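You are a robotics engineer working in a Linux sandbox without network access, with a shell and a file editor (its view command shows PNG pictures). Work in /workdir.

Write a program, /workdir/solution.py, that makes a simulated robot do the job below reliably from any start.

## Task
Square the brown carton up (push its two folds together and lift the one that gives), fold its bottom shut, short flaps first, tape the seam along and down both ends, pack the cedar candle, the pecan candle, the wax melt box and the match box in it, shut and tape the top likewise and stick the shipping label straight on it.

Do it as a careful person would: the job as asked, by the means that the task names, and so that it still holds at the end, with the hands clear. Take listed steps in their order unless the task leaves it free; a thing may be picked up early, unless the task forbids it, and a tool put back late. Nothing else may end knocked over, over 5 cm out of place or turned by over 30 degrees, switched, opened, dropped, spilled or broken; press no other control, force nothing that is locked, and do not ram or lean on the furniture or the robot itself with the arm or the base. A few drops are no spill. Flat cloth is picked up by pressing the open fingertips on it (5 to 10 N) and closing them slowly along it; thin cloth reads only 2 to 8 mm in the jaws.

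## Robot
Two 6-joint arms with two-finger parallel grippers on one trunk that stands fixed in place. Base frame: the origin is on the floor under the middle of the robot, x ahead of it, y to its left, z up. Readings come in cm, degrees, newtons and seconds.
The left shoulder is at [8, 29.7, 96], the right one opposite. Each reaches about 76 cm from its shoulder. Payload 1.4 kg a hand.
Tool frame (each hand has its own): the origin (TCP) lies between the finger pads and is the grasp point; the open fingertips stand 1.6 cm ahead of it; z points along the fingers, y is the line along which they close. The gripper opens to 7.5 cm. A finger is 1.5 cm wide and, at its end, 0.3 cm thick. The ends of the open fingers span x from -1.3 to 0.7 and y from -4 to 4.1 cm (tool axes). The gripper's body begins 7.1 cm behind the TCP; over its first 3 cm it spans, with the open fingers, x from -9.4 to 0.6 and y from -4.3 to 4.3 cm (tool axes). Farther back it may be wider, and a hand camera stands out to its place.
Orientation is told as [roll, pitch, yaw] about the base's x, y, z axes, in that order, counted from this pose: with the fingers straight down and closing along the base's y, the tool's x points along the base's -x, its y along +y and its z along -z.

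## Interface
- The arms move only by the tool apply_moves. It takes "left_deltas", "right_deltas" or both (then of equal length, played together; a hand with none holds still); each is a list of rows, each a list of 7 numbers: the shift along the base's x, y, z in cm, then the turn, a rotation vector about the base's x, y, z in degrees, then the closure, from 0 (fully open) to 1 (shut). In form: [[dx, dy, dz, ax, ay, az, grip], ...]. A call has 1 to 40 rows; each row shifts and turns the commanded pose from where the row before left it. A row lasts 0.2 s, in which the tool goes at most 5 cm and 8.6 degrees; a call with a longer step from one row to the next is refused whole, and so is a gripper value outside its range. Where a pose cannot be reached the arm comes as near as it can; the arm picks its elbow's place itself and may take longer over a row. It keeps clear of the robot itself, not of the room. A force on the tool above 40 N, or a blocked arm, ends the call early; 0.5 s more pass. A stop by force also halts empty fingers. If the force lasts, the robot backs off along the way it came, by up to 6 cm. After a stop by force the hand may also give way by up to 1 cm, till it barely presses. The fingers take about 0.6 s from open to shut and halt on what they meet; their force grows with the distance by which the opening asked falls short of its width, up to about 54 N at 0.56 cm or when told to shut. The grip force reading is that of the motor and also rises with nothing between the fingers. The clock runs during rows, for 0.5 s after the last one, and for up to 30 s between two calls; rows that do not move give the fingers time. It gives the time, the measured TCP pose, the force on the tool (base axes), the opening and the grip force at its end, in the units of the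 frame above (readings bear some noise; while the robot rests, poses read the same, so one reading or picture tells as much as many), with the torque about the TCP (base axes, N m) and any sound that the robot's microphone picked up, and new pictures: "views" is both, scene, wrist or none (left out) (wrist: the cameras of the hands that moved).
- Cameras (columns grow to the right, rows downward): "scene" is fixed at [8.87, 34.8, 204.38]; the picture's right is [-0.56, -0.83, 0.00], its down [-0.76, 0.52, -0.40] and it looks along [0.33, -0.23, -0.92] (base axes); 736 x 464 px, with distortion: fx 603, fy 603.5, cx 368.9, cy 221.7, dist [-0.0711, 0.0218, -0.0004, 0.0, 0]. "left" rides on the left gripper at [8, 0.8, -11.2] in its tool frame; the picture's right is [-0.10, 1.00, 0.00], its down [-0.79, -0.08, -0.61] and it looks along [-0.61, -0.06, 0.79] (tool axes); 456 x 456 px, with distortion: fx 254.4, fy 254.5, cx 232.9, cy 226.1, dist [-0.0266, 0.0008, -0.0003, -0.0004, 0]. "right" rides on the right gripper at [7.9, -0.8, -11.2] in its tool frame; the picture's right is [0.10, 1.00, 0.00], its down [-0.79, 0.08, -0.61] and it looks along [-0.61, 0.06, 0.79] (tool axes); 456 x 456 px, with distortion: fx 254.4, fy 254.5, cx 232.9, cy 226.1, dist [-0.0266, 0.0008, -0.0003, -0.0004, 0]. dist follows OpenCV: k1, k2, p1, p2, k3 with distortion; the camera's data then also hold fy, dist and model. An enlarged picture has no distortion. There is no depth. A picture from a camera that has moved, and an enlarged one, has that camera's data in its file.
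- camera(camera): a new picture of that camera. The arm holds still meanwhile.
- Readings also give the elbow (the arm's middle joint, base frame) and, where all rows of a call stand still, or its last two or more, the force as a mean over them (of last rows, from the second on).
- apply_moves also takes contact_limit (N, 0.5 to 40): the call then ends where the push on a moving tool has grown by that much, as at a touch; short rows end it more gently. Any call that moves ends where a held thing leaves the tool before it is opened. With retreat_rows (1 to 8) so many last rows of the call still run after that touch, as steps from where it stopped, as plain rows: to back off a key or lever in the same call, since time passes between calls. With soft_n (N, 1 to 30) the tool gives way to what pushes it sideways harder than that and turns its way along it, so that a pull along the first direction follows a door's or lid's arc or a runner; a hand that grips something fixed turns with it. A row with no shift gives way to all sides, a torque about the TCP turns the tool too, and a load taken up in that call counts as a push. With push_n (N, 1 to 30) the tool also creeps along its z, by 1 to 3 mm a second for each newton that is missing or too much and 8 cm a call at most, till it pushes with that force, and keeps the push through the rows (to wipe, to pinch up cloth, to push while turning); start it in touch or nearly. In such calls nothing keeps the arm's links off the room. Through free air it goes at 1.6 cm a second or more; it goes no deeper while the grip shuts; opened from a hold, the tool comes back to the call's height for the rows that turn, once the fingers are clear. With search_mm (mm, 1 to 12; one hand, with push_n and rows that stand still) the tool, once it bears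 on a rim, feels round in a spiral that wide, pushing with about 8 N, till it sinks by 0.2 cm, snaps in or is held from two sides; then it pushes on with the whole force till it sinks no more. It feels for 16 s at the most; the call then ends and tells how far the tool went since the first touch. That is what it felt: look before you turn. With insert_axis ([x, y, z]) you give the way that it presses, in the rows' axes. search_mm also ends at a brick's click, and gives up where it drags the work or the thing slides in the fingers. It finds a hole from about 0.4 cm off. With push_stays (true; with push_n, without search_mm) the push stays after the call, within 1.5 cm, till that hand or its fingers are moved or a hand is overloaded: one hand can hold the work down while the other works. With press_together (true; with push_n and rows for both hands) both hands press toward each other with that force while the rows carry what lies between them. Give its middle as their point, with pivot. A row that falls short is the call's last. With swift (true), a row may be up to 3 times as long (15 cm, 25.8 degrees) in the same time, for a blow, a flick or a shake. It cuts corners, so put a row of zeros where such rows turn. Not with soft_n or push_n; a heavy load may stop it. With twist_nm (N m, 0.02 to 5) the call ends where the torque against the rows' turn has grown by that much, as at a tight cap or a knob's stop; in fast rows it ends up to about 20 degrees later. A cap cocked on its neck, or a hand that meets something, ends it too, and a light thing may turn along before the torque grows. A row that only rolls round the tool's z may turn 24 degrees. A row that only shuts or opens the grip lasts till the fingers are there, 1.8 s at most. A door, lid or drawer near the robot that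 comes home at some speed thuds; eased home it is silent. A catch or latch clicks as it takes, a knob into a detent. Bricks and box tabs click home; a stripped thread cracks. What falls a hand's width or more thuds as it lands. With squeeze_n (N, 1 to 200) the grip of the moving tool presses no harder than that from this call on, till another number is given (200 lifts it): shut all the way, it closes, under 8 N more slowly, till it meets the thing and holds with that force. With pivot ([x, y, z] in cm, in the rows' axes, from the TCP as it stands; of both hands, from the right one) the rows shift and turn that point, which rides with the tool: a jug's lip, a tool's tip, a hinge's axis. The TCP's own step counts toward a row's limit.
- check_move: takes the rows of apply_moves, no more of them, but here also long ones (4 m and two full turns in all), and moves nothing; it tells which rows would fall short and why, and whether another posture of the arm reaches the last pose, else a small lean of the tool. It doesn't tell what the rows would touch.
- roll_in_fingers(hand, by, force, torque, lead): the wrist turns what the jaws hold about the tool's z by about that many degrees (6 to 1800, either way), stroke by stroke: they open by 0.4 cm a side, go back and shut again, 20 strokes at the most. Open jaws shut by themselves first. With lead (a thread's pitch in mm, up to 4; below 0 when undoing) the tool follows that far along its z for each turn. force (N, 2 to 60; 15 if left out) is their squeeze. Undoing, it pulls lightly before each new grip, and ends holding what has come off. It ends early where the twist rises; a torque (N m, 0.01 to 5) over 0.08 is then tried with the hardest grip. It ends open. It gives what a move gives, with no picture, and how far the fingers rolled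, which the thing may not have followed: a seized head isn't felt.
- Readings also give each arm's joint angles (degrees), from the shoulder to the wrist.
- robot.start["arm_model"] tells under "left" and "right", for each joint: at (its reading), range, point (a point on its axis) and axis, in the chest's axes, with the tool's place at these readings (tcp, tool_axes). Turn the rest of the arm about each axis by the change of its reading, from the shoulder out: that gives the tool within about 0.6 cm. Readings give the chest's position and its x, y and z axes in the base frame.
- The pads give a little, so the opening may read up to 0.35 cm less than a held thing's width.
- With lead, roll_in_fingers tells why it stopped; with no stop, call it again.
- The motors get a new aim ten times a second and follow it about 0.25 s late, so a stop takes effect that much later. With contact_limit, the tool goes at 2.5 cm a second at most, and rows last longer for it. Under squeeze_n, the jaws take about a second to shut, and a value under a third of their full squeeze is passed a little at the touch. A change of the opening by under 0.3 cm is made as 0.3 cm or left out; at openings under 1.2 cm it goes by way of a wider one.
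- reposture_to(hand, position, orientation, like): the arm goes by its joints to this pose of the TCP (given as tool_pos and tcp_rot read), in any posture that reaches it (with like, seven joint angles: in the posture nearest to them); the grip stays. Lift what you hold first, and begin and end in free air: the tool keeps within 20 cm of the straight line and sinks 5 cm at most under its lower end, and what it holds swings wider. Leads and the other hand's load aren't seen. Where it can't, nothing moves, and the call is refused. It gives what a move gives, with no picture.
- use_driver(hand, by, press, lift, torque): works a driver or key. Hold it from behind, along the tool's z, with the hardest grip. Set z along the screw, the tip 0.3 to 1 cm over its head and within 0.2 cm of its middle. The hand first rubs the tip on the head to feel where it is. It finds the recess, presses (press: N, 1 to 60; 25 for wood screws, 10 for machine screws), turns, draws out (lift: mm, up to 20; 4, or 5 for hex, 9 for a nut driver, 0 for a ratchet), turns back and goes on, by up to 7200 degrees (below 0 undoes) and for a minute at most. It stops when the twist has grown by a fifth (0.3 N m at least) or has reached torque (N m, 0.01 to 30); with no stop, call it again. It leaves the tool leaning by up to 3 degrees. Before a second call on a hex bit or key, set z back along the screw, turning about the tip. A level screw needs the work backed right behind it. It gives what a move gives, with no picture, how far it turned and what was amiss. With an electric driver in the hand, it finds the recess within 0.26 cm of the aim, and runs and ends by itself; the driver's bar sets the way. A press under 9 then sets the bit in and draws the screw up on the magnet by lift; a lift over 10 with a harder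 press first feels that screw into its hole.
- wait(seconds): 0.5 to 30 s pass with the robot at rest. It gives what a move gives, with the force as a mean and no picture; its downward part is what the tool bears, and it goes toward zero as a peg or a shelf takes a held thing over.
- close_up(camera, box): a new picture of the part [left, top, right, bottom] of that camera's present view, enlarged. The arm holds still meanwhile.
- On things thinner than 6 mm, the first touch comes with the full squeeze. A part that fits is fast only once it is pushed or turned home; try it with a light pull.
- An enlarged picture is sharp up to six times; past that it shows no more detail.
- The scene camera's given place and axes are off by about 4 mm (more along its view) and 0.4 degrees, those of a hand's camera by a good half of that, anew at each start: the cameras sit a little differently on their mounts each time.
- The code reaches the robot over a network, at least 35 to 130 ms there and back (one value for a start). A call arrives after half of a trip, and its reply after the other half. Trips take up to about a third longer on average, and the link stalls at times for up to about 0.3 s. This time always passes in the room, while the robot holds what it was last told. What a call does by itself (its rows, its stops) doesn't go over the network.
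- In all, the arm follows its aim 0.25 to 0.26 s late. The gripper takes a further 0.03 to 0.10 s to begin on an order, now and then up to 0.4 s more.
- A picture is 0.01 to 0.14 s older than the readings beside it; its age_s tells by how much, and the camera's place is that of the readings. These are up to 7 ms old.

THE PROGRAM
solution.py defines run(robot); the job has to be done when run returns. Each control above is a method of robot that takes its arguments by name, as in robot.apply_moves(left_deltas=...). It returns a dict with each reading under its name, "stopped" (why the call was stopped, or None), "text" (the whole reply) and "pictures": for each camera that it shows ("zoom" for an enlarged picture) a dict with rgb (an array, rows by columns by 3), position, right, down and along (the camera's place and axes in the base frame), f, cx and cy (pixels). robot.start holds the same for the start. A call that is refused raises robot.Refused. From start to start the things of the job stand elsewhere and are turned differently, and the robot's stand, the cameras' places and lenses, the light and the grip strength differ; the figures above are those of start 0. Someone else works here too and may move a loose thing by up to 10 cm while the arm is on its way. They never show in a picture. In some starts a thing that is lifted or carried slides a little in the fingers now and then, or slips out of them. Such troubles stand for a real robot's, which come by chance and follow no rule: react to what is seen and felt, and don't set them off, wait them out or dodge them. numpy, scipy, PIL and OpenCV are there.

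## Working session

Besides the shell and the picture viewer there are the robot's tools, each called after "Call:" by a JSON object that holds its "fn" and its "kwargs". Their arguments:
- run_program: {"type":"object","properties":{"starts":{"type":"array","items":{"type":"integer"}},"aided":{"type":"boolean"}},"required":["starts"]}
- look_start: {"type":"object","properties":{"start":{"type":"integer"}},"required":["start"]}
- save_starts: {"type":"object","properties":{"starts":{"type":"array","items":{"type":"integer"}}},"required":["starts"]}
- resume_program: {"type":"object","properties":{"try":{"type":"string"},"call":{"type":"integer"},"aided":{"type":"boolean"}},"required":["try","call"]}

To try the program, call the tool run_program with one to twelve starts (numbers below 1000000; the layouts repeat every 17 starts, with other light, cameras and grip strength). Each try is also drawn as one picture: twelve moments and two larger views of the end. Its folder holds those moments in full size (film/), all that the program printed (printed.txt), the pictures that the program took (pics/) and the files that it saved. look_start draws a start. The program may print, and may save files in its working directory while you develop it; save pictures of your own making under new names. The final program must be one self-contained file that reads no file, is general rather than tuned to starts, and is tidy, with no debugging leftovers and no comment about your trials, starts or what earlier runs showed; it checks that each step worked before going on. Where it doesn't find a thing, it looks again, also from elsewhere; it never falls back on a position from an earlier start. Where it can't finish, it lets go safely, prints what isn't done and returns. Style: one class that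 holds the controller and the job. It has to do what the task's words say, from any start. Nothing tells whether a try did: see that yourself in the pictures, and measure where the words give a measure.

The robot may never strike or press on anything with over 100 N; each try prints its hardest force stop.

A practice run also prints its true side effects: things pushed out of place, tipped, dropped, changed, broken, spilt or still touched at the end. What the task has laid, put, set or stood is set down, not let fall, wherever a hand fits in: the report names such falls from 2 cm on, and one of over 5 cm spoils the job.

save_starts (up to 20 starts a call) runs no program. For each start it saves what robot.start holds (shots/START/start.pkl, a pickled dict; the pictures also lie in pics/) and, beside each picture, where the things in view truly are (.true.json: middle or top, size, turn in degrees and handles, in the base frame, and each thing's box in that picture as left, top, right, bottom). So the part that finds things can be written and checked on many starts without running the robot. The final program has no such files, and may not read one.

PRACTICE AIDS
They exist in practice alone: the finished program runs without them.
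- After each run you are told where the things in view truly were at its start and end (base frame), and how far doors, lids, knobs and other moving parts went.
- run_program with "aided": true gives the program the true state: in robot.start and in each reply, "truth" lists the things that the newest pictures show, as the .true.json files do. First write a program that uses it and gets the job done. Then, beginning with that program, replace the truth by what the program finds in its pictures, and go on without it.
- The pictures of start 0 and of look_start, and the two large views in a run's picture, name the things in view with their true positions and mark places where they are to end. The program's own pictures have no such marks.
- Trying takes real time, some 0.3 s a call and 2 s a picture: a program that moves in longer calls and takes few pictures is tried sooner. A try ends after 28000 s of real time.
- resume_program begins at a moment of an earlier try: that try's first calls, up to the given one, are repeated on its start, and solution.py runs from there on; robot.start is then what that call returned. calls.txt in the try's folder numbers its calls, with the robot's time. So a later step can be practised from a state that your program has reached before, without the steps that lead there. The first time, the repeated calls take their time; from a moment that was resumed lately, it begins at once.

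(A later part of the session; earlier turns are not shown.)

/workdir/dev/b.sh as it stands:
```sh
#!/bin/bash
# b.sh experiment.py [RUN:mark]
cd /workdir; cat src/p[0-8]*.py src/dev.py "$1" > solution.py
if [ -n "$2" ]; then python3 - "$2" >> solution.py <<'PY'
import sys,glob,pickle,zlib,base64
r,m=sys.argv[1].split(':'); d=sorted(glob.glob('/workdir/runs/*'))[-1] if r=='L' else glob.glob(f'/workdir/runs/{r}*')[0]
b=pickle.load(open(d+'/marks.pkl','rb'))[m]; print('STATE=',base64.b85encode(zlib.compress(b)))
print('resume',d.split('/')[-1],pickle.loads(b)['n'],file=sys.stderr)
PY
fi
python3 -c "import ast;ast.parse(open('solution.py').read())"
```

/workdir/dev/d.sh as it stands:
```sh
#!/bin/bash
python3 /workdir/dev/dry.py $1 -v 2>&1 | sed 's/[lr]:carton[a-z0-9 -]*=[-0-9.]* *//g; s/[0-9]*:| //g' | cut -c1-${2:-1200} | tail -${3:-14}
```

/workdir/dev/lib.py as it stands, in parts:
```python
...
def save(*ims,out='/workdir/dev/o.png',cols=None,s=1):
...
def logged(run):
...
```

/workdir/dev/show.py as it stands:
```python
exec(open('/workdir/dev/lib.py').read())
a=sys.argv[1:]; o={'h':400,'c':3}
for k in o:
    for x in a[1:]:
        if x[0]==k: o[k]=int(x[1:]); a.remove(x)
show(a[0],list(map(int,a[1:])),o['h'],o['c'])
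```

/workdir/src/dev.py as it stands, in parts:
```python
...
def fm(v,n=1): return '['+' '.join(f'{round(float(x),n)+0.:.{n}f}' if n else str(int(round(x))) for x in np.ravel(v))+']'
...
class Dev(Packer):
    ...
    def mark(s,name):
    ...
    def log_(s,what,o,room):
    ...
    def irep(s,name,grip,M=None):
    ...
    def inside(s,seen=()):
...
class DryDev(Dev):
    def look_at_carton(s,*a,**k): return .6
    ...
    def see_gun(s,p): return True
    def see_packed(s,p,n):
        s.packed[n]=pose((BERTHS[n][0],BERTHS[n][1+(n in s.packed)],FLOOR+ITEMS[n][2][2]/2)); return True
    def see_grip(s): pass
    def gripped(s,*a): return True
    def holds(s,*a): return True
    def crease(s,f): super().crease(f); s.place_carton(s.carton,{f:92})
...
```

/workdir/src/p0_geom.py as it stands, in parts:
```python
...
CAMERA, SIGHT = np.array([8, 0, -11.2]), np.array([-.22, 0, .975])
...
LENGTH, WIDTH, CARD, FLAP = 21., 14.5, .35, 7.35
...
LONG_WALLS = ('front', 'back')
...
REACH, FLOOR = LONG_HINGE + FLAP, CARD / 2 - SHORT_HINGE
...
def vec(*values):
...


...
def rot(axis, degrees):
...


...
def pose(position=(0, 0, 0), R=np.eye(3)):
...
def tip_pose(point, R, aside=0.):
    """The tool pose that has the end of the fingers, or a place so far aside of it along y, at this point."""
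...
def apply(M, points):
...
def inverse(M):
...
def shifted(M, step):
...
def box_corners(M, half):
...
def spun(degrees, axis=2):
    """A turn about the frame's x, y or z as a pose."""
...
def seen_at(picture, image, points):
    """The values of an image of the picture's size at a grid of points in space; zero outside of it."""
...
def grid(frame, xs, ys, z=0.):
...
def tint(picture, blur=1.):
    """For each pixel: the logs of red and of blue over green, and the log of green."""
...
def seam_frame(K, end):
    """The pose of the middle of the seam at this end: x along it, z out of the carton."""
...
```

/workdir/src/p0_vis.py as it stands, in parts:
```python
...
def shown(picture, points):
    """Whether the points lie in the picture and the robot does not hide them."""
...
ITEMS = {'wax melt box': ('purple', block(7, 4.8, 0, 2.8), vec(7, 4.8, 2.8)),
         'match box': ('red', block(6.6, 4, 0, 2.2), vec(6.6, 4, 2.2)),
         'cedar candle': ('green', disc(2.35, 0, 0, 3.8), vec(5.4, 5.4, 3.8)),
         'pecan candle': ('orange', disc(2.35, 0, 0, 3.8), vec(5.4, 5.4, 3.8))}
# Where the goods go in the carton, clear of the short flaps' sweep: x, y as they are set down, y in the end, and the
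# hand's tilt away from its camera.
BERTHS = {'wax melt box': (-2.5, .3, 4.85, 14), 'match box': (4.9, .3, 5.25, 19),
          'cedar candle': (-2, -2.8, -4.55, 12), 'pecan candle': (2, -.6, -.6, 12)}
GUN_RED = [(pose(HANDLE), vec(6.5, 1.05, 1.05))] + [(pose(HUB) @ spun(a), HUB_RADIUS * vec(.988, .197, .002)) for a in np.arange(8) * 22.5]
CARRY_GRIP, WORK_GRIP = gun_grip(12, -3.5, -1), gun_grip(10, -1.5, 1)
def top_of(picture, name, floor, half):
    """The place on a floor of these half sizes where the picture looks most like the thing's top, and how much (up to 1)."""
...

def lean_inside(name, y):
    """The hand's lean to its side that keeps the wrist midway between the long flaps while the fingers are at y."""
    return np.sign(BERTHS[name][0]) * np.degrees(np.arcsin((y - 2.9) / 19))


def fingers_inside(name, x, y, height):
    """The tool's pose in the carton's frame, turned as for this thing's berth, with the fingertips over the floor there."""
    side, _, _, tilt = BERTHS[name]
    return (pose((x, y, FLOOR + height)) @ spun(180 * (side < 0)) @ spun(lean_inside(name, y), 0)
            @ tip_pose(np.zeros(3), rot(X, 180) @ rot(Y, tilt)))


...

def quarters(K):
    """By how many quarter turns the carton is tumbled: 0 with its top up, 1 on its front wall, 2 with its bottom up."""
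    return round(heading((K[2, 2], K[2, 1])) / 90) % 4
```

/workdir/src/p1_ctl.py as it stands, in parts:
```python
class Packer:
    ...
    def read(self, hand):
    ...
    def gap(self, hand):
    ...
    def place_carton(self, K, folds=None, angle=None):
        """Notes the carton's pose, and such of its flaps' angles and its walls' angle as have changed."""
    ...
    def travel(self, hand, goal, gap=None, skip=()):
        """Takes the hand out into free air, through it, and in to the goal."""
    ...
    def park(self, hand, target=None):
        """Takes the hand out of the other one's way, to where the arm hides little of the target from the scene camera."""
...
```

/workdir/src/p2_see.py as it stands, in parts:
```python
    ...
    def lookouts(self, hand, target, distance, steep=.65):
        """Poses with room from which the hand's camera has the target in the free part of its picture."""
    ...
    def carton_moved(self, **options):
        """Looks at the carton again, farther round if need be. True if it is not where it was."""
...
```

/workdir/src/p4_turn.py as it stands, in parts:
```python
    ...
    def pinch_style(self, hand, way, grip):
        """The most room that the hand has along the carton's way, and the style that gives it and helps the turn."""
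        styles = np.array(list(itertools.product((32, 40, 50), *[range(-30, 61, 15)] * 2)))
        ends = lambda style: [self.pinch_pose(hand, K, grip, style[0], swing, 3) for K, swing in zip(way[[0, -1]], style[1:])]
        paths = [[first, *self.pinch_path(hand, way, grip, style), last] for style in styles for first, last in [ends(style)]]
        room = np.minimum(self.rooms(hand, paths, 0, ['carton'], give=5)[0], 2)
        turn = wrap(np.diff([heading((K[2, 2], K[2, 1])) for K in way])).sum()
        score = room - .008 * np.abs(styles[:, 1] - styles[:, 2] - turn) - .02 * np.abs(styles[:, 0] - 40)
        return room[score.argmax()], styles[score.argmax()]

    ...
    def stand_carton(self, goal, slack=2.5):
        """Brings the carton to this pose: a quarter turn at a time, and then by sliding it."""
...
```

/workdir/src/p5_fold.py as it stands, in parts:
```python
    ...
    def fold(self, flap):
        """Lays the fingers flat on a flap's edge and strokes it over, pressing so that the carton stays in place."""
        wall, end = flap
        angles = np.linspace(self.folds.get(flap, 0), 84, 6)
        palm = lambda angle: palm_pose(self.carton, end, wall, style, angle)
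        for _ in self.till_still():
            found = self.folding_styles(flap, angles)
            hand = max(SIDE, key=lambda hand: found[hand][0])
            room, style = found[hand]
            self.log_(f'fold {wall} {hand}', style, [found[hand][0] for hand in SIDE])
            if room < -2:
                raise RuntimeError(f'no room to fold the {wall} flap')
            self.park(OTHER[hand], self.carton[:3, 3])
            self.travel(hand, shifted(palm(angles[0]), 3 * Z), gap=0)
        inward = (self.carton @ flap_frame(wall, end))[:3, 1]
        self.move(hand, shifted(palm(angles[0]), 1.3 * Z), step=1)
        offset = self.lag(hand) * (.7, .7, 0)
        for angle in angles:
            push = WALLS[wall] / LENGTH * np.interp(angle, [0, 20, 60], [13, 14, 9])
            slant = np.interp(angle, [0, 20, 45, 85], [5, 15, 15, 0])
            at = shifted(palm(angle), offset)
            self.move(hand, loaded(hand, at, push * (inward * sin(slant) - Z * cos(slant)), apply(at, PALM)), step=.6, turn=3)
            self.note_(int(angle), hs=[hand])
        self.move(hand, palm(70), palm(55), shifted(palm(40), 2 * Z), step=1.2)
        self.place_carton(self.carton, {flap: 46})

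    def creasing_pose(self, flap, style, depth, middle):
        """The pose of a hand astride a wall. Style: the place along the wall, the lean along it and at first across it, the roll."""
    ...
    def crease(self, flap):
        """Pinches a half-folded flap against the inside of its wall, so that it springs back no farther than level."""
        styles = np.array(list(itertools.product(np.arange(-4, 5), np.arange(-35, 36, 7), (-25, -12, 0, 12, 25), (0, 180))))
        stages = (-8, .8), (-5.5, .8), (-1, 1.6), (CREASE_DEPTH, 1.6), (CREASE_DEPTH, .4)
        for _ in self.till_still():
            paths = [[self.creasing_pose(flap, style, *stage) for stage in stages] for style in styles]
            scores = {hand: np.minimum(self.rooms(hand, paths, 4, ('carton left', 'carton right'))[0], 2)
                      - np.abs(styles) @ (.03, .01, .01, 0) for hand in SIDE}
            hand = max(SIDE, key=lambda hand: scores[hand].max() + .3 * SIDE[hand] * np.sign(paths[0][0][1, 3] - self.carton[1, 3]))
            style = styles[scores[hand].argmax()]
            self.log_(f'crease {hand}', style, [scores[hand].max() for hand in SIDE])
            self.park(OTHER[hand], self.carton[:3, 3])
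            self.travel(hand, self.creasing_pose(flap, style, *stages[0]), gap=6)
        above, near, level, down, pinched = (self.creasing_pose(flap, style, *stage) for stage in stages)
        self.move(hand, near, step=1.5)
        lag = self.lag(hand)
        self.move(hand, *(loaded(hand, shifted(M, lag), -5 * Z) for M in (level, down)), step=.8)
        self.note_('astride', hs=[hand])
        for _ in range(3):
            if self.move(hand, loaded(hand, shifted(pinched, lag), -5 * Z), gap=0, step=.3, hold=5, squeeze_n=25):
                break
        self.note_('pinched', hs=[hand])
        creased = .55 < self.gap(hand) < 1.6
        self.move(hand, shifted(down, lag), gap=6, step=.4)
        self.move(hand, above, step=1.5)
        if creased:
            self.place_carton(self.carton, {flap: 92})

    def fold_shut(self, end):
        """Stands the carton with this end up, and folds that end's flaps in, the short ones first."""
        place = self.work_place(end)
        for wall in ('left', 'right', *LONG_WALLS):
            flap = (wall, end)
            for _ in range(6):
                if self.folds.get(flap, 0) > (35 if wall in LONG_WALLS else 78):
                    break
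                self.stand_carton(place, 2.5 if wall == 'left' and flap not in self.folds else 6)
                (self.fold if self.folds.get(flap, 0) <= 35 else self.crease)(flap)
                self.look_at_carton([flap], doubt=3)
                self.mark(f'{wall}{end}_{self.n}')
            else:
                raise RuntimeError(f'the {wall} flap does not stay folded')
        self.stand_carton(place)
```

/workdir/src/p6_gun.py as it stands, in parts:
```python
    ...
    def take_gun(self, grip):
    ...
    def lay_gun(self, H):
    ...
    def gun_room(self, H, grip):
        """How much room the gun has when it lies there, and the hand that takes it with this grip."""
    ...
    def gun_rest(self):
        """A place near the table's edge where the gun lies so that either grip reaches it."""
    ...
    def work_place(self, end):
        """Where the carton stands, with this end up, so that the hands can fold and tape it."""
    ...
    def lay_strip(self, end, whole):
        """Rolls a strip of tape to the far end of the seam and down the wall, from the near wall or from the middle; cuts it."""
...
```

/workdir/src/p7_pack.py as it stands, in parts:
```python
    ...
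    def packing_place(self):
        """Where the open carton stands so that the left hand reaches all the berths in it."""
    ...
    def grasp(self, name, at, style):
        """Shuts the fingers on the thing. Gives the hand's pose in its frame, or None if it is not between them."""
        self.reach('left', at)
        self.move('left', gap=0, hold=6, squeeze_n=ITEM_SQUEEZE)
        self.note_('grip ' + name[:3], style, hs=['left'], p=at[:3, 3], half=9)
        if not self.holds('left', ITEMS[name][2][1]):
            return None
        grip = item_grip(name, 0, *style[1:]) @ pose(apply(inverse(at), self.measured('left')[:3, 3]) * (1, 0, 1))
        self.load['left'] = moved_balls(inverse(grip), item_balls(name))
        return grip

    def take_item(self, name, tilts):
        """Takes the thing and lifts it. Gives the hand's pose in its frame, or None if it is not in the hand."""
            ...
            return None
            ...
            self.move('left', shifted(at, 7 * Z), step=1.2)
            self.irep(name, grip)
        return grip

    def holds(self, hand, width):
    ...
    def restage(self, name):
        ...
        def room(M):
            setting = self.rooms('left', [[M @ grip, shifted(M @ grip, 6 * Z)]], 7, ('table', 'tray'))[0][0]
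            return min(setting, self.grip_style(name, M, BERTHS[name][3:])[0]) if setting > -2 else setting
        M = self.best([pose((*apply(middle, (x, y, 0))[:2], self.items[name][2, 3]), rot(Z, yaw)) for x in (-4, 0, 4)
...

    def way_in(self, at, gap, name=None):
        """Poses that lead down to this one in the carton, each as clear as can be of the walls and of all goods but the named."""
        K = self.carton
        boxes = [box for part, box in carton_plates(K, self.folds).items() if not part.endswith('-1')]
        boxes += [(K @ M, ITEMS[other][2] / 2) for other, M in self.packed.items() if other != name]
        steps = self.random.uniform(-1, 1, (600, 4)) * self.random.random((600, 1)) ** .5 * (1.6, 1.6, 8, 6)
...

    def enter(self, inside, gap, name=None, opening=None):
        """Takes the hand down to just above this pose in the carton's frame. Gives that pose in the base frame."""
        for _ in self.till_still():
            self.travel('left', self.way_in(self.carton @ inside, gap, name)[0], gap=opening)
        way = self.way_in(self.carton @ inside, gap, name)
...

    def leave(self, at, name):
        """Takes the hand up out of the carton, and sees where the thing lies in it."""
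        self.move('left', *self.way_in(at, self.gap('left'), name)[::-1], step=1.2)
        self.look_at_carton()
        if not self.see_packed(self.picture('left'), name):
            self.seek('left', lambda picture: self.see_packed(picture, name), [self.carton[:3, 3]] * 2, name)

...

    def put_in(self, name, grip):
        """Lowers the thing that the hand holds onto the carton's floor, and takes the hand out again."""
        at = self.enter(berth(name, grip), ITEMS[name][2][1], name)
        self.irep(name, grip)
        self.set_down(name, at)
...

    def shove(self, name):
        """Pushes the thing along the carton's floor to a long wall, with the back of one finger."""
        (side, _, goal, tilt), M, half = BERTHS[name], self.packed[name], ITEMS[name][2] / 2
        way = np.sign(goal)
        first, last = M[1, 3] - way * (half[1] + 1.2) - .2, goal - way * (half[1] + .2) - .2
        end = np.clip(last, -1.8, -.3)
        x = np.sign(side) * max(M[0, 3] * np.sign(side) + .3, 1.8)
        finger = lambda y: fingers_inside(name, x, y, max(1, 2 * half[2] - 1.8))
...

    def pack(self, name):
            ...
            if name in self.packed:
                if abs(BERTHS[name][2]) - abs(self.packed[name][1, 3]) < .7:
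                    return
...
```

```bash
cd /workdir && python3 - <<'E'
s=open('src/p0_vis.py').read()
s=s.replace("(4.9, .3, 5.25, 19)","(4.7, .3, 4.6, 19)").replace("(2, -.6, -.6, 12)","(2, -.8, -.8, 12)").replace("(-2.5, .3, 4.85, 14)","(-2.3, .3, 4.85, 14)")
open('src/p0_vis.py','w').write(s)
s=open('src/p7_pack.py').read()
a=s.index("        self.look_at_carton()\n        if not self.see_packed"); b=s.index("    def put_in")
s=s[:a]+'''        self.carton_moved()
        if not self.see_packed(name) and not self.search_carton(name):
            self.packed.pop(name, None)

    def see_packed(self, wanted):
        """Notes where the left hand's camera shows the goods in the carton. False if it does not show the wanted one."""
        picture, seen = self.picture('left'), []
        for name in {*self.packed, wanted}:
            M, score = top_of(picture, name, self.carton @ pose(FLOOR * Z), (LENGTH / 2 + .5, WIDTH / 2 + .5))
            if score > (.35 if name == wanted else .5):
                self.packed[name] = shifted(M, FLOOR * Z)
                seen.append(name)
        self.inside(seen)
        return wanted in seen

    def search_carton(self, name):
        """Looks into the open carton from both of its ends. True if the thing is seen in it."""
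        for turn, x, y in ('wax melt box', 3, 0), ('wax melt box', 0, -5), ('match box', -1, 0), ('match box', 2, -5):
            self.travel('left', self.carton @ fingers_inside(turn, x, -2, 21) @ pose(), gap=0)
            if self.see_packed(name):
                return True
        return False

'''+s[b:]
s=s.replace("self.travel('left', self.carton @ fingers_inside(turn, x, -2, 21) @ pose(), gap=0)","self.travel('left', self.carton @ pose(y * Y) @ fingers_inside(turn, x, -2, 21), gap=0)").replace("0, -5), ('match box', -1, 0), ('match box', 2, -5)","0, -3), ('match box', -1, 0), ('match box', 2, -3)")
s=s.replace("end = np.clip(last, -1.8, -.3)","end = np.clip(last, -1.8, 0)")
open('src/p7_pack.py','w').write(s)
s=open('src/dev.py').read()
s=s.replace("def see_packed(s,p,n)","def see_packed(s,n)")
open('src/dev.py','w').write(s)
E
cat > dev/f9.py <<'E'
def experiment(c):
    c.pics=True; c.verbose=False
    if quarters(c.carton): c.stand_carton(c.packing_place()); c.mark('flipped')
    c.park('right',c.carton[:3,3])
    for n in ITEMS:
        c.pack(n); c.mark(n[:3])
    c.verbose=True; c.pics=False
    c.fold_shut(1); c.mark('folded')
E
dev/b.sh dev/f9.py 067:wax && dev/d.sh 5 1300 12
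```

```text
@wax=410 t711 
@mat=435 t711 
@ced=461 t711 
@pec=476 t711 <work on the carton: [47.0 -1.0 81.3]41 2.5> <pinch: [32 60 60 40 -30 -30] 2.0 2.0> <fold left left: [-4 150 5 20 0] 0.6 0.6> 
@left1_498=498 t711 <crease left: [3 14 -25 180] 0.3 -108.3> 
@left1_506=506 t711 <fold right right: [0 0 5 12 0] 0.3 1.1> 
@right1_516=516 t711 <crease right: [4 0 0 180] 0.6 1.2> 
@right1_524=524 t711 <fold front right: [-8 310 5 5 0] 0.2 0.3> 
@front1_535=535 t711 <fold back right: [6 60 5 5 0] 0.1 0.1> 
@back1_546=546 t711 
@folded=546 t711 411:l:j2=-0.8 | 414:l:tray=-0.1 | 415:l:item pecan candle=0.1 l:item match box=-1.3 l:tray=-0.1 | 416:l:tray=0.4 | 423:l:table=0.2 | 424:l:table=0.2 | 440:l:item cedar candle=-0.3 | 441:l:item cedar candle=-1.9 | 442:l:tray=0.4 | 449:l:table=0.2 | 450:l:table=0.2 | 465:l:item pecan candle=0.0 | 466:l:item pecan candle=-1.9 | 467:l:tray=0.4 | 474:l:table=0.2 | 475:l:table=0.2 | 490:l:j2=-1.2 | 534:r:table=-0.5 | 535:r:table=0.2 | 546:(136 calls)resume 067_start5 410
```

```bash
cd /workdir && python3 - <<'E'
s=open('src/p4_turn.py').read()
s=s.replace("- .02 * np.abs(styles[:, 0] - 40)","- np.abs(styles - (40, 15, 15)) @ (.02, .002, .002)")
open('src/p4_turn.py','w').write(s)
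E
dev/b.sh dev/f9.py 067:wax
```

```text
resume 067_start5 410
```

Call:
{"fn": "resume_program", "kwargs": {"try": "067_start5", "call": 410, "aided": true}}

```text
start 5: the program ran to its end; ended at 1182 s after 247 calls; force stops 0; side effects: none; picture: runs/068_start5/film.png
truly, at the start (base frame, cm): brown carton middle [46.2, 3.0, 76.2], turned -92.0 degrees; cedar candle middle [62.0, 29.4, 78.3], turned -91.0 degrees; brown carton inside top [41.7, 3.2, 83.6], turned -92.0 degrees; pecan candle middle [54.0, 20.6, 78.3], turned -91.0 degrees; wax melt box middle [62.0, 20.4, 77.8], turned -91.0 degrees; match box middle [54.0, 29.7, 77.5], turned -91.0 degrees; shipping label middle [49.3, -35.9, 83.5], turned -118.0 degrees; brown carton back bottom flap middle [36.8, -11.1, 77.1], turned to 0.0 degrees (shut 90.0, open 0.0); brown carton back wall middle [45.6, -11.5, 77.1], turned to 178.0 degrees (shut 90.0, open 0.0); brown carton front bottom flap middle [37.5, 3.4, 76.2], turned to 0.0 degrees (shut 90.0, open 0.0); brown carton left bottom flap middle [38.0, 6.6, 76.8], turned to 0.0 degrees (shut 90.0, open 0.0); brown carton left wall middle [46.3, 6.3, 76.8], turned to 2.0 degrees (shut 90.0, open 0.0); brown carton back top flap middle [54.3, -11.8, 77.1], turned to 0.0 degrees (shut 90.0, open 0.0); brown carton front top flap middle [55.0, 2.6, 76.2], turned to 0.0 degrees (shut 90.0, open 0.0); brown carton left top flap middle [54.7, 5.9, 76.8], turned to 0.0 degrees (shut 90.0, open 0.0); teal t-shirt middle [49.1, 63.9, 79.1], its own corners (two of the hem, then the upper outer ends) [[45.9, 62.8, 76.9], [48.5, 62.2, 76.1], [54.9, 55.3, 76.1], [46.4, 73.9, 76.2]], the middle of its top edge [53.4, 65.6,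 76.2], 21% lying open
truly, at the end (base frame, cm): brown carton middle [50.3, -7.1, 81.2], turned -142.0 degrees; cedar candle middle [47.0, -6.1, 78.5], turned -170.0 degrees; pecan candle middle [49.0, -0.9, 78.6], turned 21.0 degrees; shipping label middle [49.3, -35.9, 83.5], turned -118.0 degrees; brown carton back top flap middle [42.8, 2.4, 88.8], turned to 47.7 degrees (shut 90.0, open 0.0); brown carton right top flap middle [40.2, -5.6, 86.0], turned to 88.5 degrees (shut 90.0, open 0.0); brown carton front top flap middle [48.7, -5.0, 88.9], turned to 45.6 degrees (shut 90.0, open 0.0); brown carton left top flap middle [51.2, 3.1, 86.1], turned to 86.9 degrees (shut 90.0, open 0.0); brown carton right wall middle [37.3, -7.9, 81.2], turned to 90.2 degrees (shut 90.0, open 0.0); brown carton back wall middle [41.1, 4.6, 81.2], turned to 89.8 degrees (shut 90.0, open 0.0); brown carton right bottom flap middle [40.2, -5.6, 76.5], turned to 89.7 degrees (shut 90.0, open 0.0); brown carton front bottom flap middle [48.0, -4.2, 76.2], turned to 90.0 degrees (shut 90.0, open 0.0); brown carton left wall middle [54.1, 5.4, 81.2], turned to 90.2 degrees (shut 90.0, open 0.0); brown carton left bottom flap middle [51.2, 3.1, 76.5], turned to 89.7 degrees (shut 90.0, open 0.0); red tape gun middle [39.9, 47.3, 78.9], turned -44.0 degrees; order tray middle [57.9, 25.0, 76.6], turned -91.0 degrees
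truly, parts that move: brown carton back bottom flap turns from 90 (shut) to 0 (open) degrees: 0 at the start, 0 to 90.5 on the way, 90 at the end; brown carton back wall turns from 90 (shut) to 0 (open) degrees: 178 at the start, 89.8 to 178 on the way, 89.8 at the end; brown carton front bottom flap turns from 90 (shut) to 0 (open) degrees: 0 at the start, 0 to 90.4 on the way, 90 at the end; brown carton left bottom flap turns from 90 (shut) to 0 (open) degrees: 0 at the start, 0 to 92.3 on the way, 89.7 at the end; brown carton left wall turns from 90 (shut) to 0 (open) degrees: 2 at the start, 2 to 90.2 on the way, 90.2 at the end; brown carton back top flap turns from 90 (shut) to 0 (open) degrees: 0 at the start, -0.1 to 90.3 on the way, 47.7 at the end; brown carton front top flap turns from 90 (shut) to 0 (open) degrees: 0 at the start, -1.7 to 90.3 on the way, 45.6 at the end; brown carton left top flap turns from 90 (shut) to 0 (open) degrees: 0 at the start, -2.5 to 161.4 on the way, 86.9 at the end
6.29 K[45.0 5.0 81.2] x66
#515 wax[-2.9 4.8]0=[-2.8 4.9 -3.1]t5 mat[5.6 4.1]-9=[5.8 4.2 -3.4]t0 ced[-2.2 -2.4]0=[-2.3 -2.4 -2.7]t6
#528 ced at [-2.2 1.4 -0.9] err [-2.5 2.2 1.9] 6 lag [0.4 0.1 1.0] F [0 0 -1] g0.0 
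#531 ced at [-2.1 -1.3 -1.0] err [-2.2 1.7 1.7] 6 lag [0.6 0.0 0.8] F [1 -1 0] g0.0 K[45.1 5.0 81.2] x67
#538 wax[-2.8 4.8]0=[-2.7 4.9 -3.1]t5 mat[5.6 4.1]-9=[5.8 4.1 -3.4]t0 ced[-1.9 -4.6]0=[-2.0 -4.5 -2.7]t6

@ced=538 t901 #544 grip pec [230.0 12.0 -4.0] |l [54.8 21.0 78.2] F[0 1 1] g5.4 
#546 pec at [18.2 -1.3 2.4] err [0.4 0.8 0.1] 3 lag [0.5 -0.1 1.8] F [-1 0 -2] g5.37 
#556 pec at [3.1 -0.9 -1.6] err [0.4 0.3 0.2] 9 lag [-0.1 0.2 0.0] F [1 0 1] g5.32 rb90
#562 pec at [1.9 -0.9 -2.0] err [0.5 0.2 0.8] 6 lag [-0.4 -0.4 -1.0] F [0 0 -1] g6.31 
#568 wax?[-2.8 4.8]0=[-2.7 4.9 -3.1]t5 mat[5.8 4.0]-9=[5.8 4.1 -3.4]t0 ced[-1.9 -4.5]0=[-2.0 -4.5 -2.7]t6 pec[2.5 -1.9]0=[2.8 -1.8 -2.6]t6

@pec=568 t952 <work on the carton: [47.0 -1.0 81.3]41 2.5> <pinch: [32 60 60 40 15 15] 2.0 2.0> #572 saw q0.47/1  err[0.6 0.6 0.0]0,-0 | K[45.0 4.9 81.2]
#581 saw q0.49/1  err[0.7 0.5 0.0]0,0 | fb90 K[46.4 -1.5 81.2] x43
<fold left left: [-4 150 5 20 0] 0.6 0.6> #586 saw q0.52/1  err[0.6 0.5 0.1]0,0 | 
<flap: [59 6] 5.0 4.2> #595 saw q0.50/1 lt59 err[0.6 0.5 0.0]0,0 | bb90 lt58 x42

@left1_595=595 t1023 <crease left: [3 14 -25 180] 0.3 -104.4> #599 saw q0.39/2 lt59 err[0.5 0.6 0.0]1,1 | 
#601 saw q0.43/2 lt59 err[0.6 0.7 0.0]1,1 | 
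<flap: [78 19] 4.7 4.1> #608 saw q0.47/2 lt78 err[0.6 0.5 0.0]1,0 | lt85 K[46.6 -0.9 81.2] x39

@left1_608=608 t1044 <fold right right: [0 0 5 12 0] 0.4 1.1> #611 saw q0.45/1 lt78 err[0.6 0.5 0.0]0,-0 | rb90 K[46.6 -0.8 81.2]
<flap: [51 4] 4.8 4.8> #620 saw q0.48/1 lt78 rt51 err[0.6 0.5 0.0]0,-0 | lt84 rt52 K[46.1 -1.2 81.2]

@right1_620=620 t1079 <crease right: [4 0 0 180] 0.6 1.3> #625 saw q0.45/1 lt78 rt51 err[0.6 0.5 0.0]0,-0 | 
<flap: [92 85] 4.7 4.7> #631 saw q0.47/1 lt78 rt92 err[0.6 0.5 0.0]0,0 | rt89 K[45.9 -1.3 81.2] x38

@right1_631=631 t1118 <fold front right: [-8 310 5 5 0] 0.2 0.3> #635 saw q0.50/1 lt78 rt92 err[0.6 0.5 0.0]0,0 | 
<flap: [47 21] 5.2 4.4> #644 saw q0.52/1 lt78 rt92 ft47 err[0.6 0.5 0.0]0,0 | ft47 lt86 rt88

@front1_644=644 t1148 <fold back right: [6 60 5 5 0] -0.1 -0.1> #648 saw q0.53/1 lt78 rt92 ft47 err[0.6 0.5 0.1]0,0 | K[45.9 -1.2 81.2] x39
<flap: [47 -13] 5.4 4.1> #657 saw q0.54/1 lt78 rt92 ft47 bt47 err[0.6 0.5 0.0]0,0 | bt48 fb90 ft46 lt87 K[45.7 -1.3 81.2] x38

@back1_657=657 t1182 
@folded=657 t1182
```

```bash
cd /workdir; head -c 1500 runs/068_start5/printed.txt; python3 dev/show.py 068 449 562 568 657 h380 c4
```

```text
@wax=410 t711 #416 grip mat [0.0 19.0 0.0] |l [54.3 30.6 76.8] F[0 0 1] g3.9 bb90 lb91 K[43.9 2.3 81.2]
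#418 mat at [28.5 5.9 2.0] err [0.4 0.6 0.0] 2 lag [0.2 -0.1 1.6] F [1 0 -2] g3.92 
#428 mat at [3.9 -1.2 -2.1] err [0.4 0.3 0.1] 14 lag [-0.2 0.1 -0.3] F [0 1 0] g3.92 fb90 rb90
#434 mat at [4.7 0.3 -3.0] err [0.4 0.4 0.5] 0 lag [0.1 0.2 -0.8] F [0 0 1] g4.91 lb90 K[44.0 2.4 81.2]
#440 wax?[-2.9 4.7]1=[-2.8 4.9 -3.1]t5 mat[4.9 -0.4]3=[4.9 -0.2 -3.4]t0
#453 mat at [4.7 -2.8 -3.0] err [3.0 -1.2 0.3] 7 lag [-0.8 1.4 -0.5] F [1 -3 2] g0.0 K[44.0 2.6 81.2] x60
#458 mat at [4.7 0.1 -2.0] err [4.1 -2.7 1.4] 0 lag [-0.2 -0.2 0.0] F [-1 2 0] g4.38 K[43.7 2.9 81.2] x63
#465 wax[-2.4 4.6]0=[-2.7 4.9 -3.1]t5 mat[5.9 3.8]-9=[5.9 3.8 -3.4]t0
#477 mat at [5.7 0.7 -2.0] err [3.4 -1.0 1.4] 0 lag [-0.1 0.2 -0.3] F [-3 2 1] g0.0 K[43.9 2.8 81.2] x64
#480 mat at [5.6 0.1 -2.1] err [4.7 -1.8 1.4] 0 lag [-0.2 0.3 -0.3] F [-1 1 0] g4.38 K[43.5 3.3 81.2] x66
#487 wax[-2.5 4.6]0=[-2.7 4.8 -3.1]t5 mat[5.9 4.0]-9=[5.9 4.0 -3.4]t0

@mat=487 t821 #493 grip ced [230.0 12.0 4.0] |l [62.3 30.0 77.6] F[-1 0 0] g5.4 K[44.8 5.0 81.2] x67
#495 ced at [29.1 -6.0 3.4] err [0.5 1.0 0.1] 2 lag [0.4 -0.1 1.4] F [5 0 -1] g5.39 K[44.8 5.0 81.3]
#505 ced at [-2.4 -1.8 -1.6] err [0.9 0.7 0.1] 11 lag [0.3 -0.2 0.2] F [-2 0 0] g5.39 rb90 K[44.7 5.0 81.2]
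#509 ced at [-2.0 -3.3 -2.1] err [0.5 0.7 0.6] 6 lag [-0.2 0.0 -0.5] F [-1 -1 1] g6.29 K[45.0 5.0 81.2] x66
#515 wax[-2.9 4.8]0=[-2.8 4.9 -3.1]t5 mat[5.6 4.1]-9=[5.8 
```

View /workdir/dev/o.png

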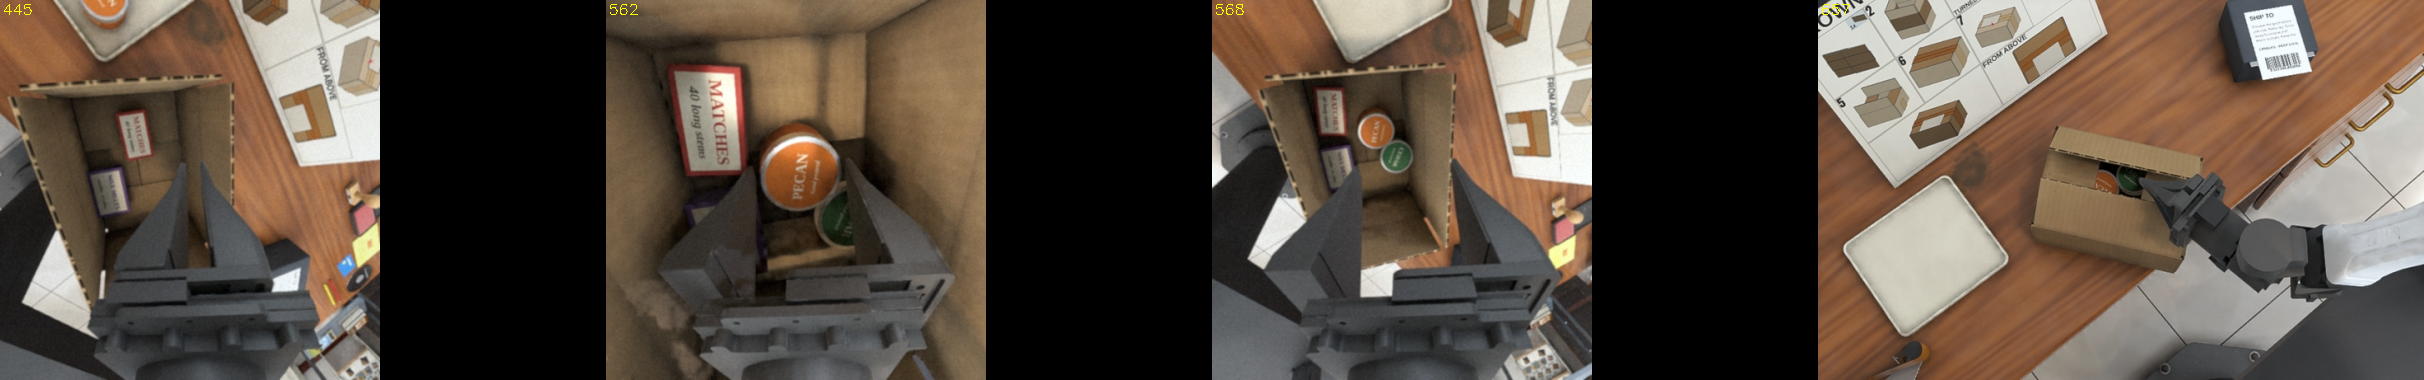

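```bash
cd /workdir && sed -n 1,3p runs/068_start5/calls.txt | cut -c1-300; cat > dev/t.py <<'E'
exec(open('/workdir/dev/lib.py').read())
L=logged('068')
for n in range(481,497):
    r=L[n]; T={t['name']:t for t in r.get('truth') or []}
    print(n,r['call'][:5],r.get('t'),r.get('left_tool_pos'),r.get('left_wrist_force'),T.get('brown carton',{}).get('centre'))
E
python3 dev/t.py; cat > dev/f10.py <<'E'
def experiment(c):
    c.take_item('cedar candle',[12])
E
dev/b.sh dev/f10.py 068:mat; sed -i 's/1.5 if k in(.robot.,.mast.) else .5)/1.5 if k in("robot","mast") else float(os.environ.get("LIM",.5)))/' dev/dry.py; LIM=4 python3 dev/dry.py 5 -v | cut -c1-600
```

```text
1 1.6 s apply_moves
2 4.1 s apply_moves
3 4.2 s camera
481 apply 814.9 [46.45, 7.65, 79.63] [-3.1, 1.4, 0.4] [50.4, 0.1, 81.2]
482 apply 821.3 [46.88, 8.41, 98.49] [-0.7, 0.4, -0.7] [51.6, 2.1, 81.2]
483 close None None None [51.6, 2.1, 81.2]
484 camer None None None [51.6, 2.1, 81.2]
485 close None None None [51.6, 2.1, 81.2]
486 camer None None None [51.6, 2.1, 81.2]
487 camer None None None [51.6, 2.1, 81.2]
488 apply 833.5 [60.45, 30.67, 88.73] [-1.5, -1.0, -0.5] [51.6, 2.1, 81.2]
489 camer None None None [51.6, 2.1, 81.2]
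490 apply 835.2 [61.87, 30.58, 83.53] [3.1, 1.2, 0.5] [51.6, 2.1, 81.2]
491 apply 836.7 [62.09, 29.66, 80.27] [-0.8, 0.5, 1.3] [51.6, 2.1, 81.2]
492 apply 839.9 [61.81, 29.57, 79.32] [-1.3, -0.4, -0.2] [51.6, 2.1, 81.2]
493 close None None None [51.6, 2.1, 81.2]
494 apply 842.4 [61.68, 29.76, 85.72] [5.3, 0.3, -1.3] [51.6, 2.1, 81.2]
495 camer None None None [51.6, 2.1, 81.2]
496 apply 846.9 [44.67, 1.39, 98.66] [4.7, -2.1, 1.6] [51.6, 2.1, 81.2]
490:l:item cedar candle=0.9 l:tray=3.8 l:gun head=3.8 | 491:l:item cedar candle=-0.3 l:tray=0.9 l:gun head=1.6 l:table=2.1 | 492:l:table=2.3 l:item cedar candle=-1.9 l:tray=1.1 l:gun head=2.7 | 493:l:table=1.6 l:tray=0.4 l:gun head=3.5 (6 calls)resume 068_start5 487
```

```bash
cd /workdir && for r in 026_start5 026_start8 026_start10 053_start5 053_start22 055_start5 065_start5 066_start5 067_start5 068_start5; do echo $r $(stat -c %y runs/$r/solution.py | cut -c12-19) first $(ls -tr runs/$r/pics/*.png | head -1 | xargs stat -c %y | cut -c12-19) last $(ls -t runs/$r/pics/*.png | head -1 | xargs stat -c %y | cut -c12-19) film $(stat -c %y runs/$r/film.png | cut -c12-19) pics $(ls runs/$r/pics/*.png | wc -l) $(tail -1 runs/$r/calls.txt); done; stat -c %y solution.py dev/f9.py
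```

```text
026_start5 21:55:41 first last film 00:00:00 pics 0 39 51.7 s close_up
026_start8 21:55:41 first last film 00:00:00 pics 0 39 49.0 s close_up
026_start10 21:55:41 first last film 00:00:00 pics 0 39 52.1 s close_up
053_start5 01:51:34 first last film 00:00:00 pics 0 101 226.2 s apply_moves
053_start22 01:51:34 first last film 00:00:00 pics 0
055_start5 04:02:13 first last film 00:00:00 pics 0 66 126.9 s close_up
065_start5 07:07:27 first 00:00:00 last 00:00:00 film 00:00:00 pics 32 326 592.5 s camera
066_start5 07:20:07 first 00:00:00 last 00:00:00 film 00:00:00 pics 73 488 844.0 s camera
067_start5 07:44:20 first 00:00:00 last 00:00:00 film 00:00:00 pics 54 487 825.3 s camera
068_start5 07:56:45 first 00:00:00 last 00:00:00 film 00:00:00 pics 94 657 1182.0 s close_up
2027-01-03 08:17:56.368971942 +0000
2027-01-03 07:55:19.371497949 +0000ls: cannot access 'runs/026_start5/pics/*.png': No such file or directory
stat: missing operand
Try 'stat --help' for more information.
ls: cannot access 'runs/026_start5/pics/*.png': No such file or directory
stat: missing operand
Try 'stat --help' for more information.
ls: cannot access 'runs/026_start5/pics/*.png': No such file or directory
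ls: cannot access 'runs/026_start8/pics/*.png': No such file or directory
stat: missing operand
Try 'stat --help' for more information.
ls: cannot access 'runs/026_start8/pics/*.png': No such file or directory
stat: missing operand
Try 'stat --help' for more information.
ls: cannot access 'runs/026_start8/pics/*.png': No such file or directory
ls: cannot access 'runs/026_start10/pics/*.png': No such file or directory
stat: missing operand
Try 'stat --help' for more information.
ls: cannot access 'runs/026_start10/pics/*.png': No such file or directory
stat: missing operand
Try 'stat --help' for more information.
ls: cannot access 'runs/026_start10/pics/*.png': No such file or directory
ls: cannot access 'runs/053_start5/pics/*.png': No such file or directory
stat: missing operand
Try 'stat --help' for more information.
ls: cannot access 'runs/053_start5/pics/*.png': No such file or directory
stat: missing operand
Try 'stat --help' for more information.
ls: cannot access 'runs/053_start5/pics/*.png': No such file or directory
ls: cannot access 'runs/053_start22/pics/*.png': No such file or directory
stat: missing operand
Try 'stat --help' for more information.
ls: cannot access 'runs/053_start22/pics/*.png': No such file or directory
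stat: missing operand
Try 'stat --help' for more information.
ls: cannot access 'runs/053_start22/pics/*.png': No such file or directory
tail: cannot open 'runs/053_start22/calls.txt' for reading: No such file or directory
ls: cannot access 'runs/055_start5/pics/*.png': No such file or directory
stat: missing operand
Try 'stat --help' for more information.
ls: cannot access 'runs/055_start5/pics/*.png': No such file or directory
stat: missing operand
Try 'stat --help' for more information.
ls: cannot access 'runs/055_start5/pics/*.png': No such file or directory
```

```bash
cd /workdir && cat dev/f7.py; cat > dev/t.py <<'E'
exec(open('/workdir/dev/lib.py').read())
L=logged('065'); ims=[]
for n in [n for n in L if 'pic' in L[n]][-6:]:
    r=L[n]; p=r['pic']; K=r['st']['K']; S=seam_frame(K,-1); print(n,r['st']['cam'],fm(apply(inverse(S),p['position']),0))
    i=p['rgb']; ims.append(cv2.resize(i,(int(i.shape[1]*330/i.shape[0]),330),interpolation=cv2.INTER_AREA))
Image.fromarray(np.hstack(ims[1:])).save('/workdir/dev/o.png')
E
python3 dev/t.py
```

```text
def wall_pics(c,end):
    S=seam_frame(c.carton,end)
    for h,s in (('right',-1),('left',1)):
        c.park(OTHER[h],c.carton[:3,3])
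        t=apply(S,(s*10.85,0,-2)); best=[]
        for d in (22,28):
            for _ in range(4):
                P,q=c.lookouts(h,t,d,.3); best+=[((M[:3,:3]@SIGHT)@S[:3,0]*s,M) for M in P]
        v,M=min(best,key=lambda b:b[0]); print('view',fm(v,2),end=' '); c.travel(h,M); c.picture(h)
def experiment(c):
    c.pics=True
    c.lay_strip(-1,True); c.mark('strip2')
    c.park('right',c.carton[:3,3]); c.see_grip(); c.lay_gun(c.gun); c.look_at_carton(); c.mark('taped')
    wall_pics(c,-1)
308 scene [1 32 91]
310 scene [1 32 91]
313 left [18 12 11]
320 scene [1 32 91]
323 right [-32 0 5]
326 left [25 13 9]
```

View /workdir/dev/o.png

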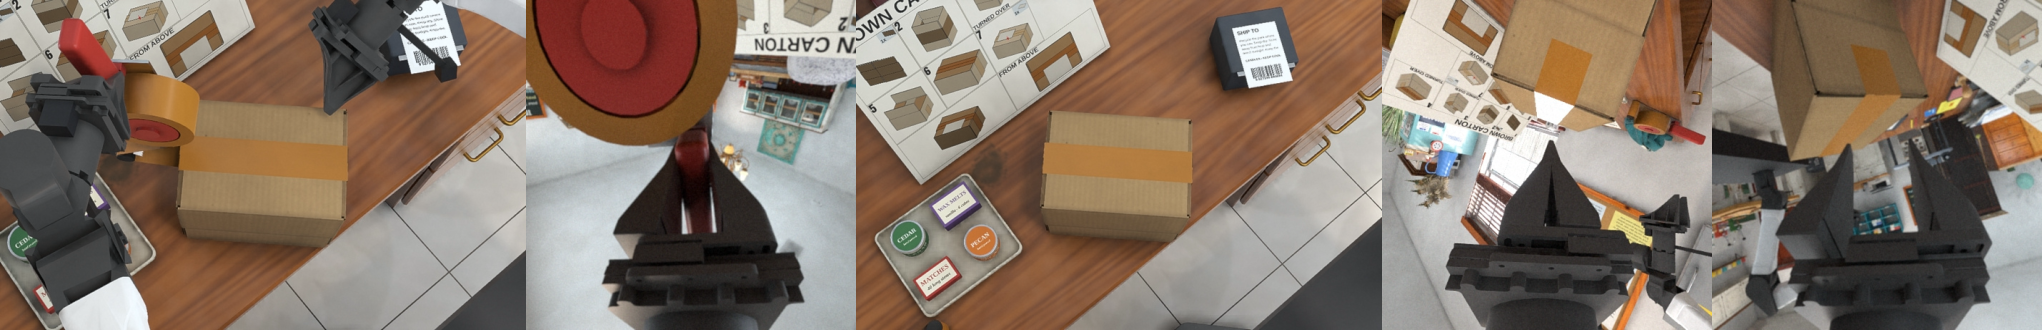

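```bash
cd /workdir && python3 - <<'E'
s=open('src/p0_vis.py').read()
a=s.index("# Where the goods go"); b=s.index("GUN_RED =")
s=s[:a]+'''# Where the goods go in the carton, clear of the short flaps' sweep: x and y as they are set down, and y in the end.
BERTHS = {'wax melt box': (-2.3, .3, 4.85), 'match box': (4.5, .3, 4.5),
          'cedar candle': (-2, -2.8, -4.55), 'pecan candle': (2, -.8, -.8)}
'''+s[b:]
s=s.replace('''    side, _, _, tilt = BERTHS[name]
    return (pose((x, y, FLOOR + height)) @ spun(180 * (side < 0)) @ spun(lean_inside(name, y), 0)
            @ tip_pose(np.zeros(3), rot(X, 180) @ rot(Y, tilt)))''','''    side = np.sign(BERTHS[name][0])
    return (pose((x, y, FLOOR + height)) @ spun(180 * (side < 0)) @ spun(lean_inside(name, y), 0)
            @ tip_pose(np.zeros(3), rot(X, 180) @ rot(Y, tilt_inside(side * x))))''')
s=s.replace('''def lean_inside(''','''def tilt_inside(out):
    """The hand's tilt away from its camera that keeps it midway between the short flaps, so far out from the middle."""
    return 6 + 3 * out


def lean_inside(''')
s=s.replace('''def quarters(K):''','''def tape_share(picture, frame, xs):
    """At which share of those places along the frame's x that the picture shows there is tape on both sides of the line."""
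    points = grid(frame, xs, vec(-5.5, -4.5, 4.5, 5.5, -.7, .7))
    colours = seen_at(picture, tint(picture, 1.5), points)[..., :2]
    visible = shown(picture, points)
    if not visible[:, :4].any() or not visible[:, 4:].all(1).any():
        return 0.
    card = np.median(colours[:, :4][visible[:, :4]], axis=0)
    return (np.linalg.norm(colours[:, 4:] - card, axis=-1).min(1) > .13)[visible[:, 4:].all(1)].mean()


def quarters(K):''')
open('src/p0_vis.py','w').write(s)

s=open('src/p7_pack.py').read()
s=s.replace("BERTHS[name][3:]","[tilt_inside(abs(BERTHS[name][0]))]")
s=s.replace("def way_in(self, at, gap, name=None):","def way_in(self, at, gap):").replace("each as clear as can be of the walls and of all goods but the named","each as clear as can be of the walls and of the goods").replace(" for other, M in self.packed.items() if other != name]"," for other, M in self.packed.items()]")
s=s.replace("def enter(self, inside, gap, name=None, opening=None):","def enter(self, inside, gap, opening=None):").replace("inside, gap, name)","inside, gap)").replace("self.gap('left'), name)[::-1]","self.gap('left'))[::-1]")
s=s.replace("ITEMS[name][2][1], name)\n","ITEMS[name][2][1])\n")
s=s.replace("        self.irep(name, grip)\n        self.leave(at, name)","        self.irep(name, grip)\n        self.packed[name] = pose((*BERTHS[name][:2], FLOOR + ITEMS[name][2][2] / 2))\n        self.leave(at, name)")
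s=s.replace("(side, _, goal, tilt), M, half","(side, _, goal), M, half").replace("way * (half[1] + 1.2) - .2, goal","way * (half[1] + 1.35) - .35, goal")
s=s.replace("max(M[0, 3] * np.sign(side) + .3, 1.8)","max(1.2 * M[0, 3] * np.sign(side) - .1, 1.8)").replace("abs(self.packed[name][1, 3]) < .7:","abs(self.packed[name][1, 3]) < 1:")
open('src/p7_pack.py','w').write(s)

s=open('src/p5_fold.py').read()
a=s.index("        if creased:"); 
s=s[:a]+'''        if creased:
            self.place_carton(self.carton, {flap: 90})
        self.look_at_carton([flap] * (not creased), doubt=3)

    def fold_shut(self, end):
        """Stands the carton with this end up, and folds that end's flaps in, the short ones first."""
        place = self.work_place(end)
        for wall in ('left', 'right', *LONG_WALLS):
            flap = (wall, end)
            for enough in (35,) * 6 if wall in LONG_WALLS else (80, 80, 80, 75, 65, 65):
                if self.folds.get(flap, 0) > enough:
                    break
                self.stand_carton(place, 2.5 if wall == 'left' and flap not in self.folds else 6)
                (self.fold if self.folds.get(flap, 0) <= 35 else self.crease)(flap)
            else:
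                raise RuntimeError(f'the {wall} flap does not stay folded')
'''
s=s.replace("        self.place_carton(self.carton, {flap: 46})\n","        self.place_carton(self.carton, {flap: 46})\n        self.look_at_carton([flap], doubt=3)\n")
open('src/p5_fold.py','w').write(s)

s=open('src/p6_gun.py').read()
s+='''
    def tape_lies(self, end, whole):
        """Whether pictures show tape along the far half of the seam, or along all of it and down the near wall."""
        self.park('right', self.carton[:3, 3])
        self.carton_moved()
        seam = seam_frame(self.carton, end)
        share = tape_share(self.picture('scene', box_corners(seam, (14, 10, 1))), seam, np.arange(-10 if whole else 5, 10, .5))
        self.log_('tape', [], share)
        if not whole or share < .8:
            return share > .8
        wall = seam @ pose((-LENGTH / 2 - CARD, 0, 0)) @ spun(-90, 1)
        poses = np.concatenate([self.lookouts('right', wall[:3, 3], distance, .3)[0] for distance in (22, 25, 28, 31)])
        self.travel('right', poses[np.argmin(poses[:, :3, :3] @ SIGHT @ wall[:3, 2])])
        share = tape_share(self.picture('right'), wall, np.arange(-3.5, -.9, .5))
        self.log_('wall', [], share)
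        return share > .8

    def tape_shut(self, end):
        """Tacks the long flaps down with a short strip, and lays one along the whole seam and down both walls."""
        self.stand_carton(self.work_place(end))
        self.park('right', self.carton[:3, 3])
        if self.gun_room(self.gun, WORK_GRIP) < 0:
            self.take_gun(CARRY_GRIP)
            self.lay_gun(self.gun_rest())
        self.take_gun(WORK_GRIP)
        for whole in (False, True):
            for _ in range(3):
                self.lay_strip(end, whole)
                if self.tape_lies(end, whole):
                    break
            else:
                raise RuntimeError('the tape does not lie on the seam')
        self.see_grip()
        self.lay_gun(self.gun)

    def put_gun_back(self):
        self.take_gun(CARRY_GRIP)
        self.lay_gun(self.gun_home)
        self.park('left')
'''
open('src/p6_gun.py','w').write(s)
s=open('src/dev.py').read()
s=s.replace("    def see_grip(s): pass\n","    def see_grip(s): pass\n    def tape_lies(s,*a): super().tape_lies(*a); return True\n")
open('src/dev.py','w').write(s)
E
cat > dev/t.py <<'E'
exec(open('/workdir/dev/lib.py').read())
L=logged('065')
for n in (310,320,323):
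    r=L[n]; p=r['pic']; K=r['st']['K']; S=seam_frame(K,-1); F,xs=(S,np.arange(-10,10,.5)) if n<323 else (S@pose((-10.85,0,0))@spun(-90,1),np.arange(-7,0,.5))
    c=seen_at(p,tint(p,1.5),grid(F,xs,vec(5,.7)))[...,:2]; print(n,tape_share(p,F,xs),fm(np.linalg.norm(c[::2,0]-c[::2,1],axis=-1),2))
E
python3 dev/t.py
cat > dev/f10.py <<'E'
def experiment(c):
    c.folds[('left',1)]=90
    c.tape_shut(1); c.mark('taped'); c.put_gun_back(); c.look_at_carton(); c.mark('home')
E
dev/b.sh dev/f10.py 068:folded; dev/d.sh 5 1000 5
```

```text
310 1.0 [0.38 0.37 0.37 0.36 0.34 0.33 0.32 0.33 0.33 0.33 0.30 0.30 0.29 0.29 0.29 0.29 0.29 0.33 0.40 0.48]
320 1.0 [0.38 0.35 0.37 0.36 0.35 0.34 0.35 0.34 0.34 0.33 0.32 0.32 0.34 0.33 0.31 0.31 0.31 0.30 0.30 0.31]
323 0.8571428571428571 [0.01 0.29 0.54 0.57 0.54 0.56 0.52]
<work on the carton: [47.0 -1.0 81.3]41 2.5> <hold: [4] 4.0> <hold: [4] 4.0> <tape: [] 0.0> <hold: [14] 2.4> <hold: [14] 2.4> <tape: [] 0.0> 
@taped=715 t1182 
@home=728 t1182 663:l:gun head=-0.1 | 664:l:gun head=-0.1 l:gun handle=-1.4 | 665:l:table=-0.7 | 712:l:table=-0.3 | 713:l:table=-0.2 | 714:l:table=-0.2 | 719:l:gun head=-0.4 | 720:l:gun head=-0.4 l:gun handle=-1.4 | 721:l:table=-0.5 | 724:l:table=-0.4 | 725:l:table=-0.2 | 726:l:table=-0.2 (71 calls)resume 068_start5 657
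```

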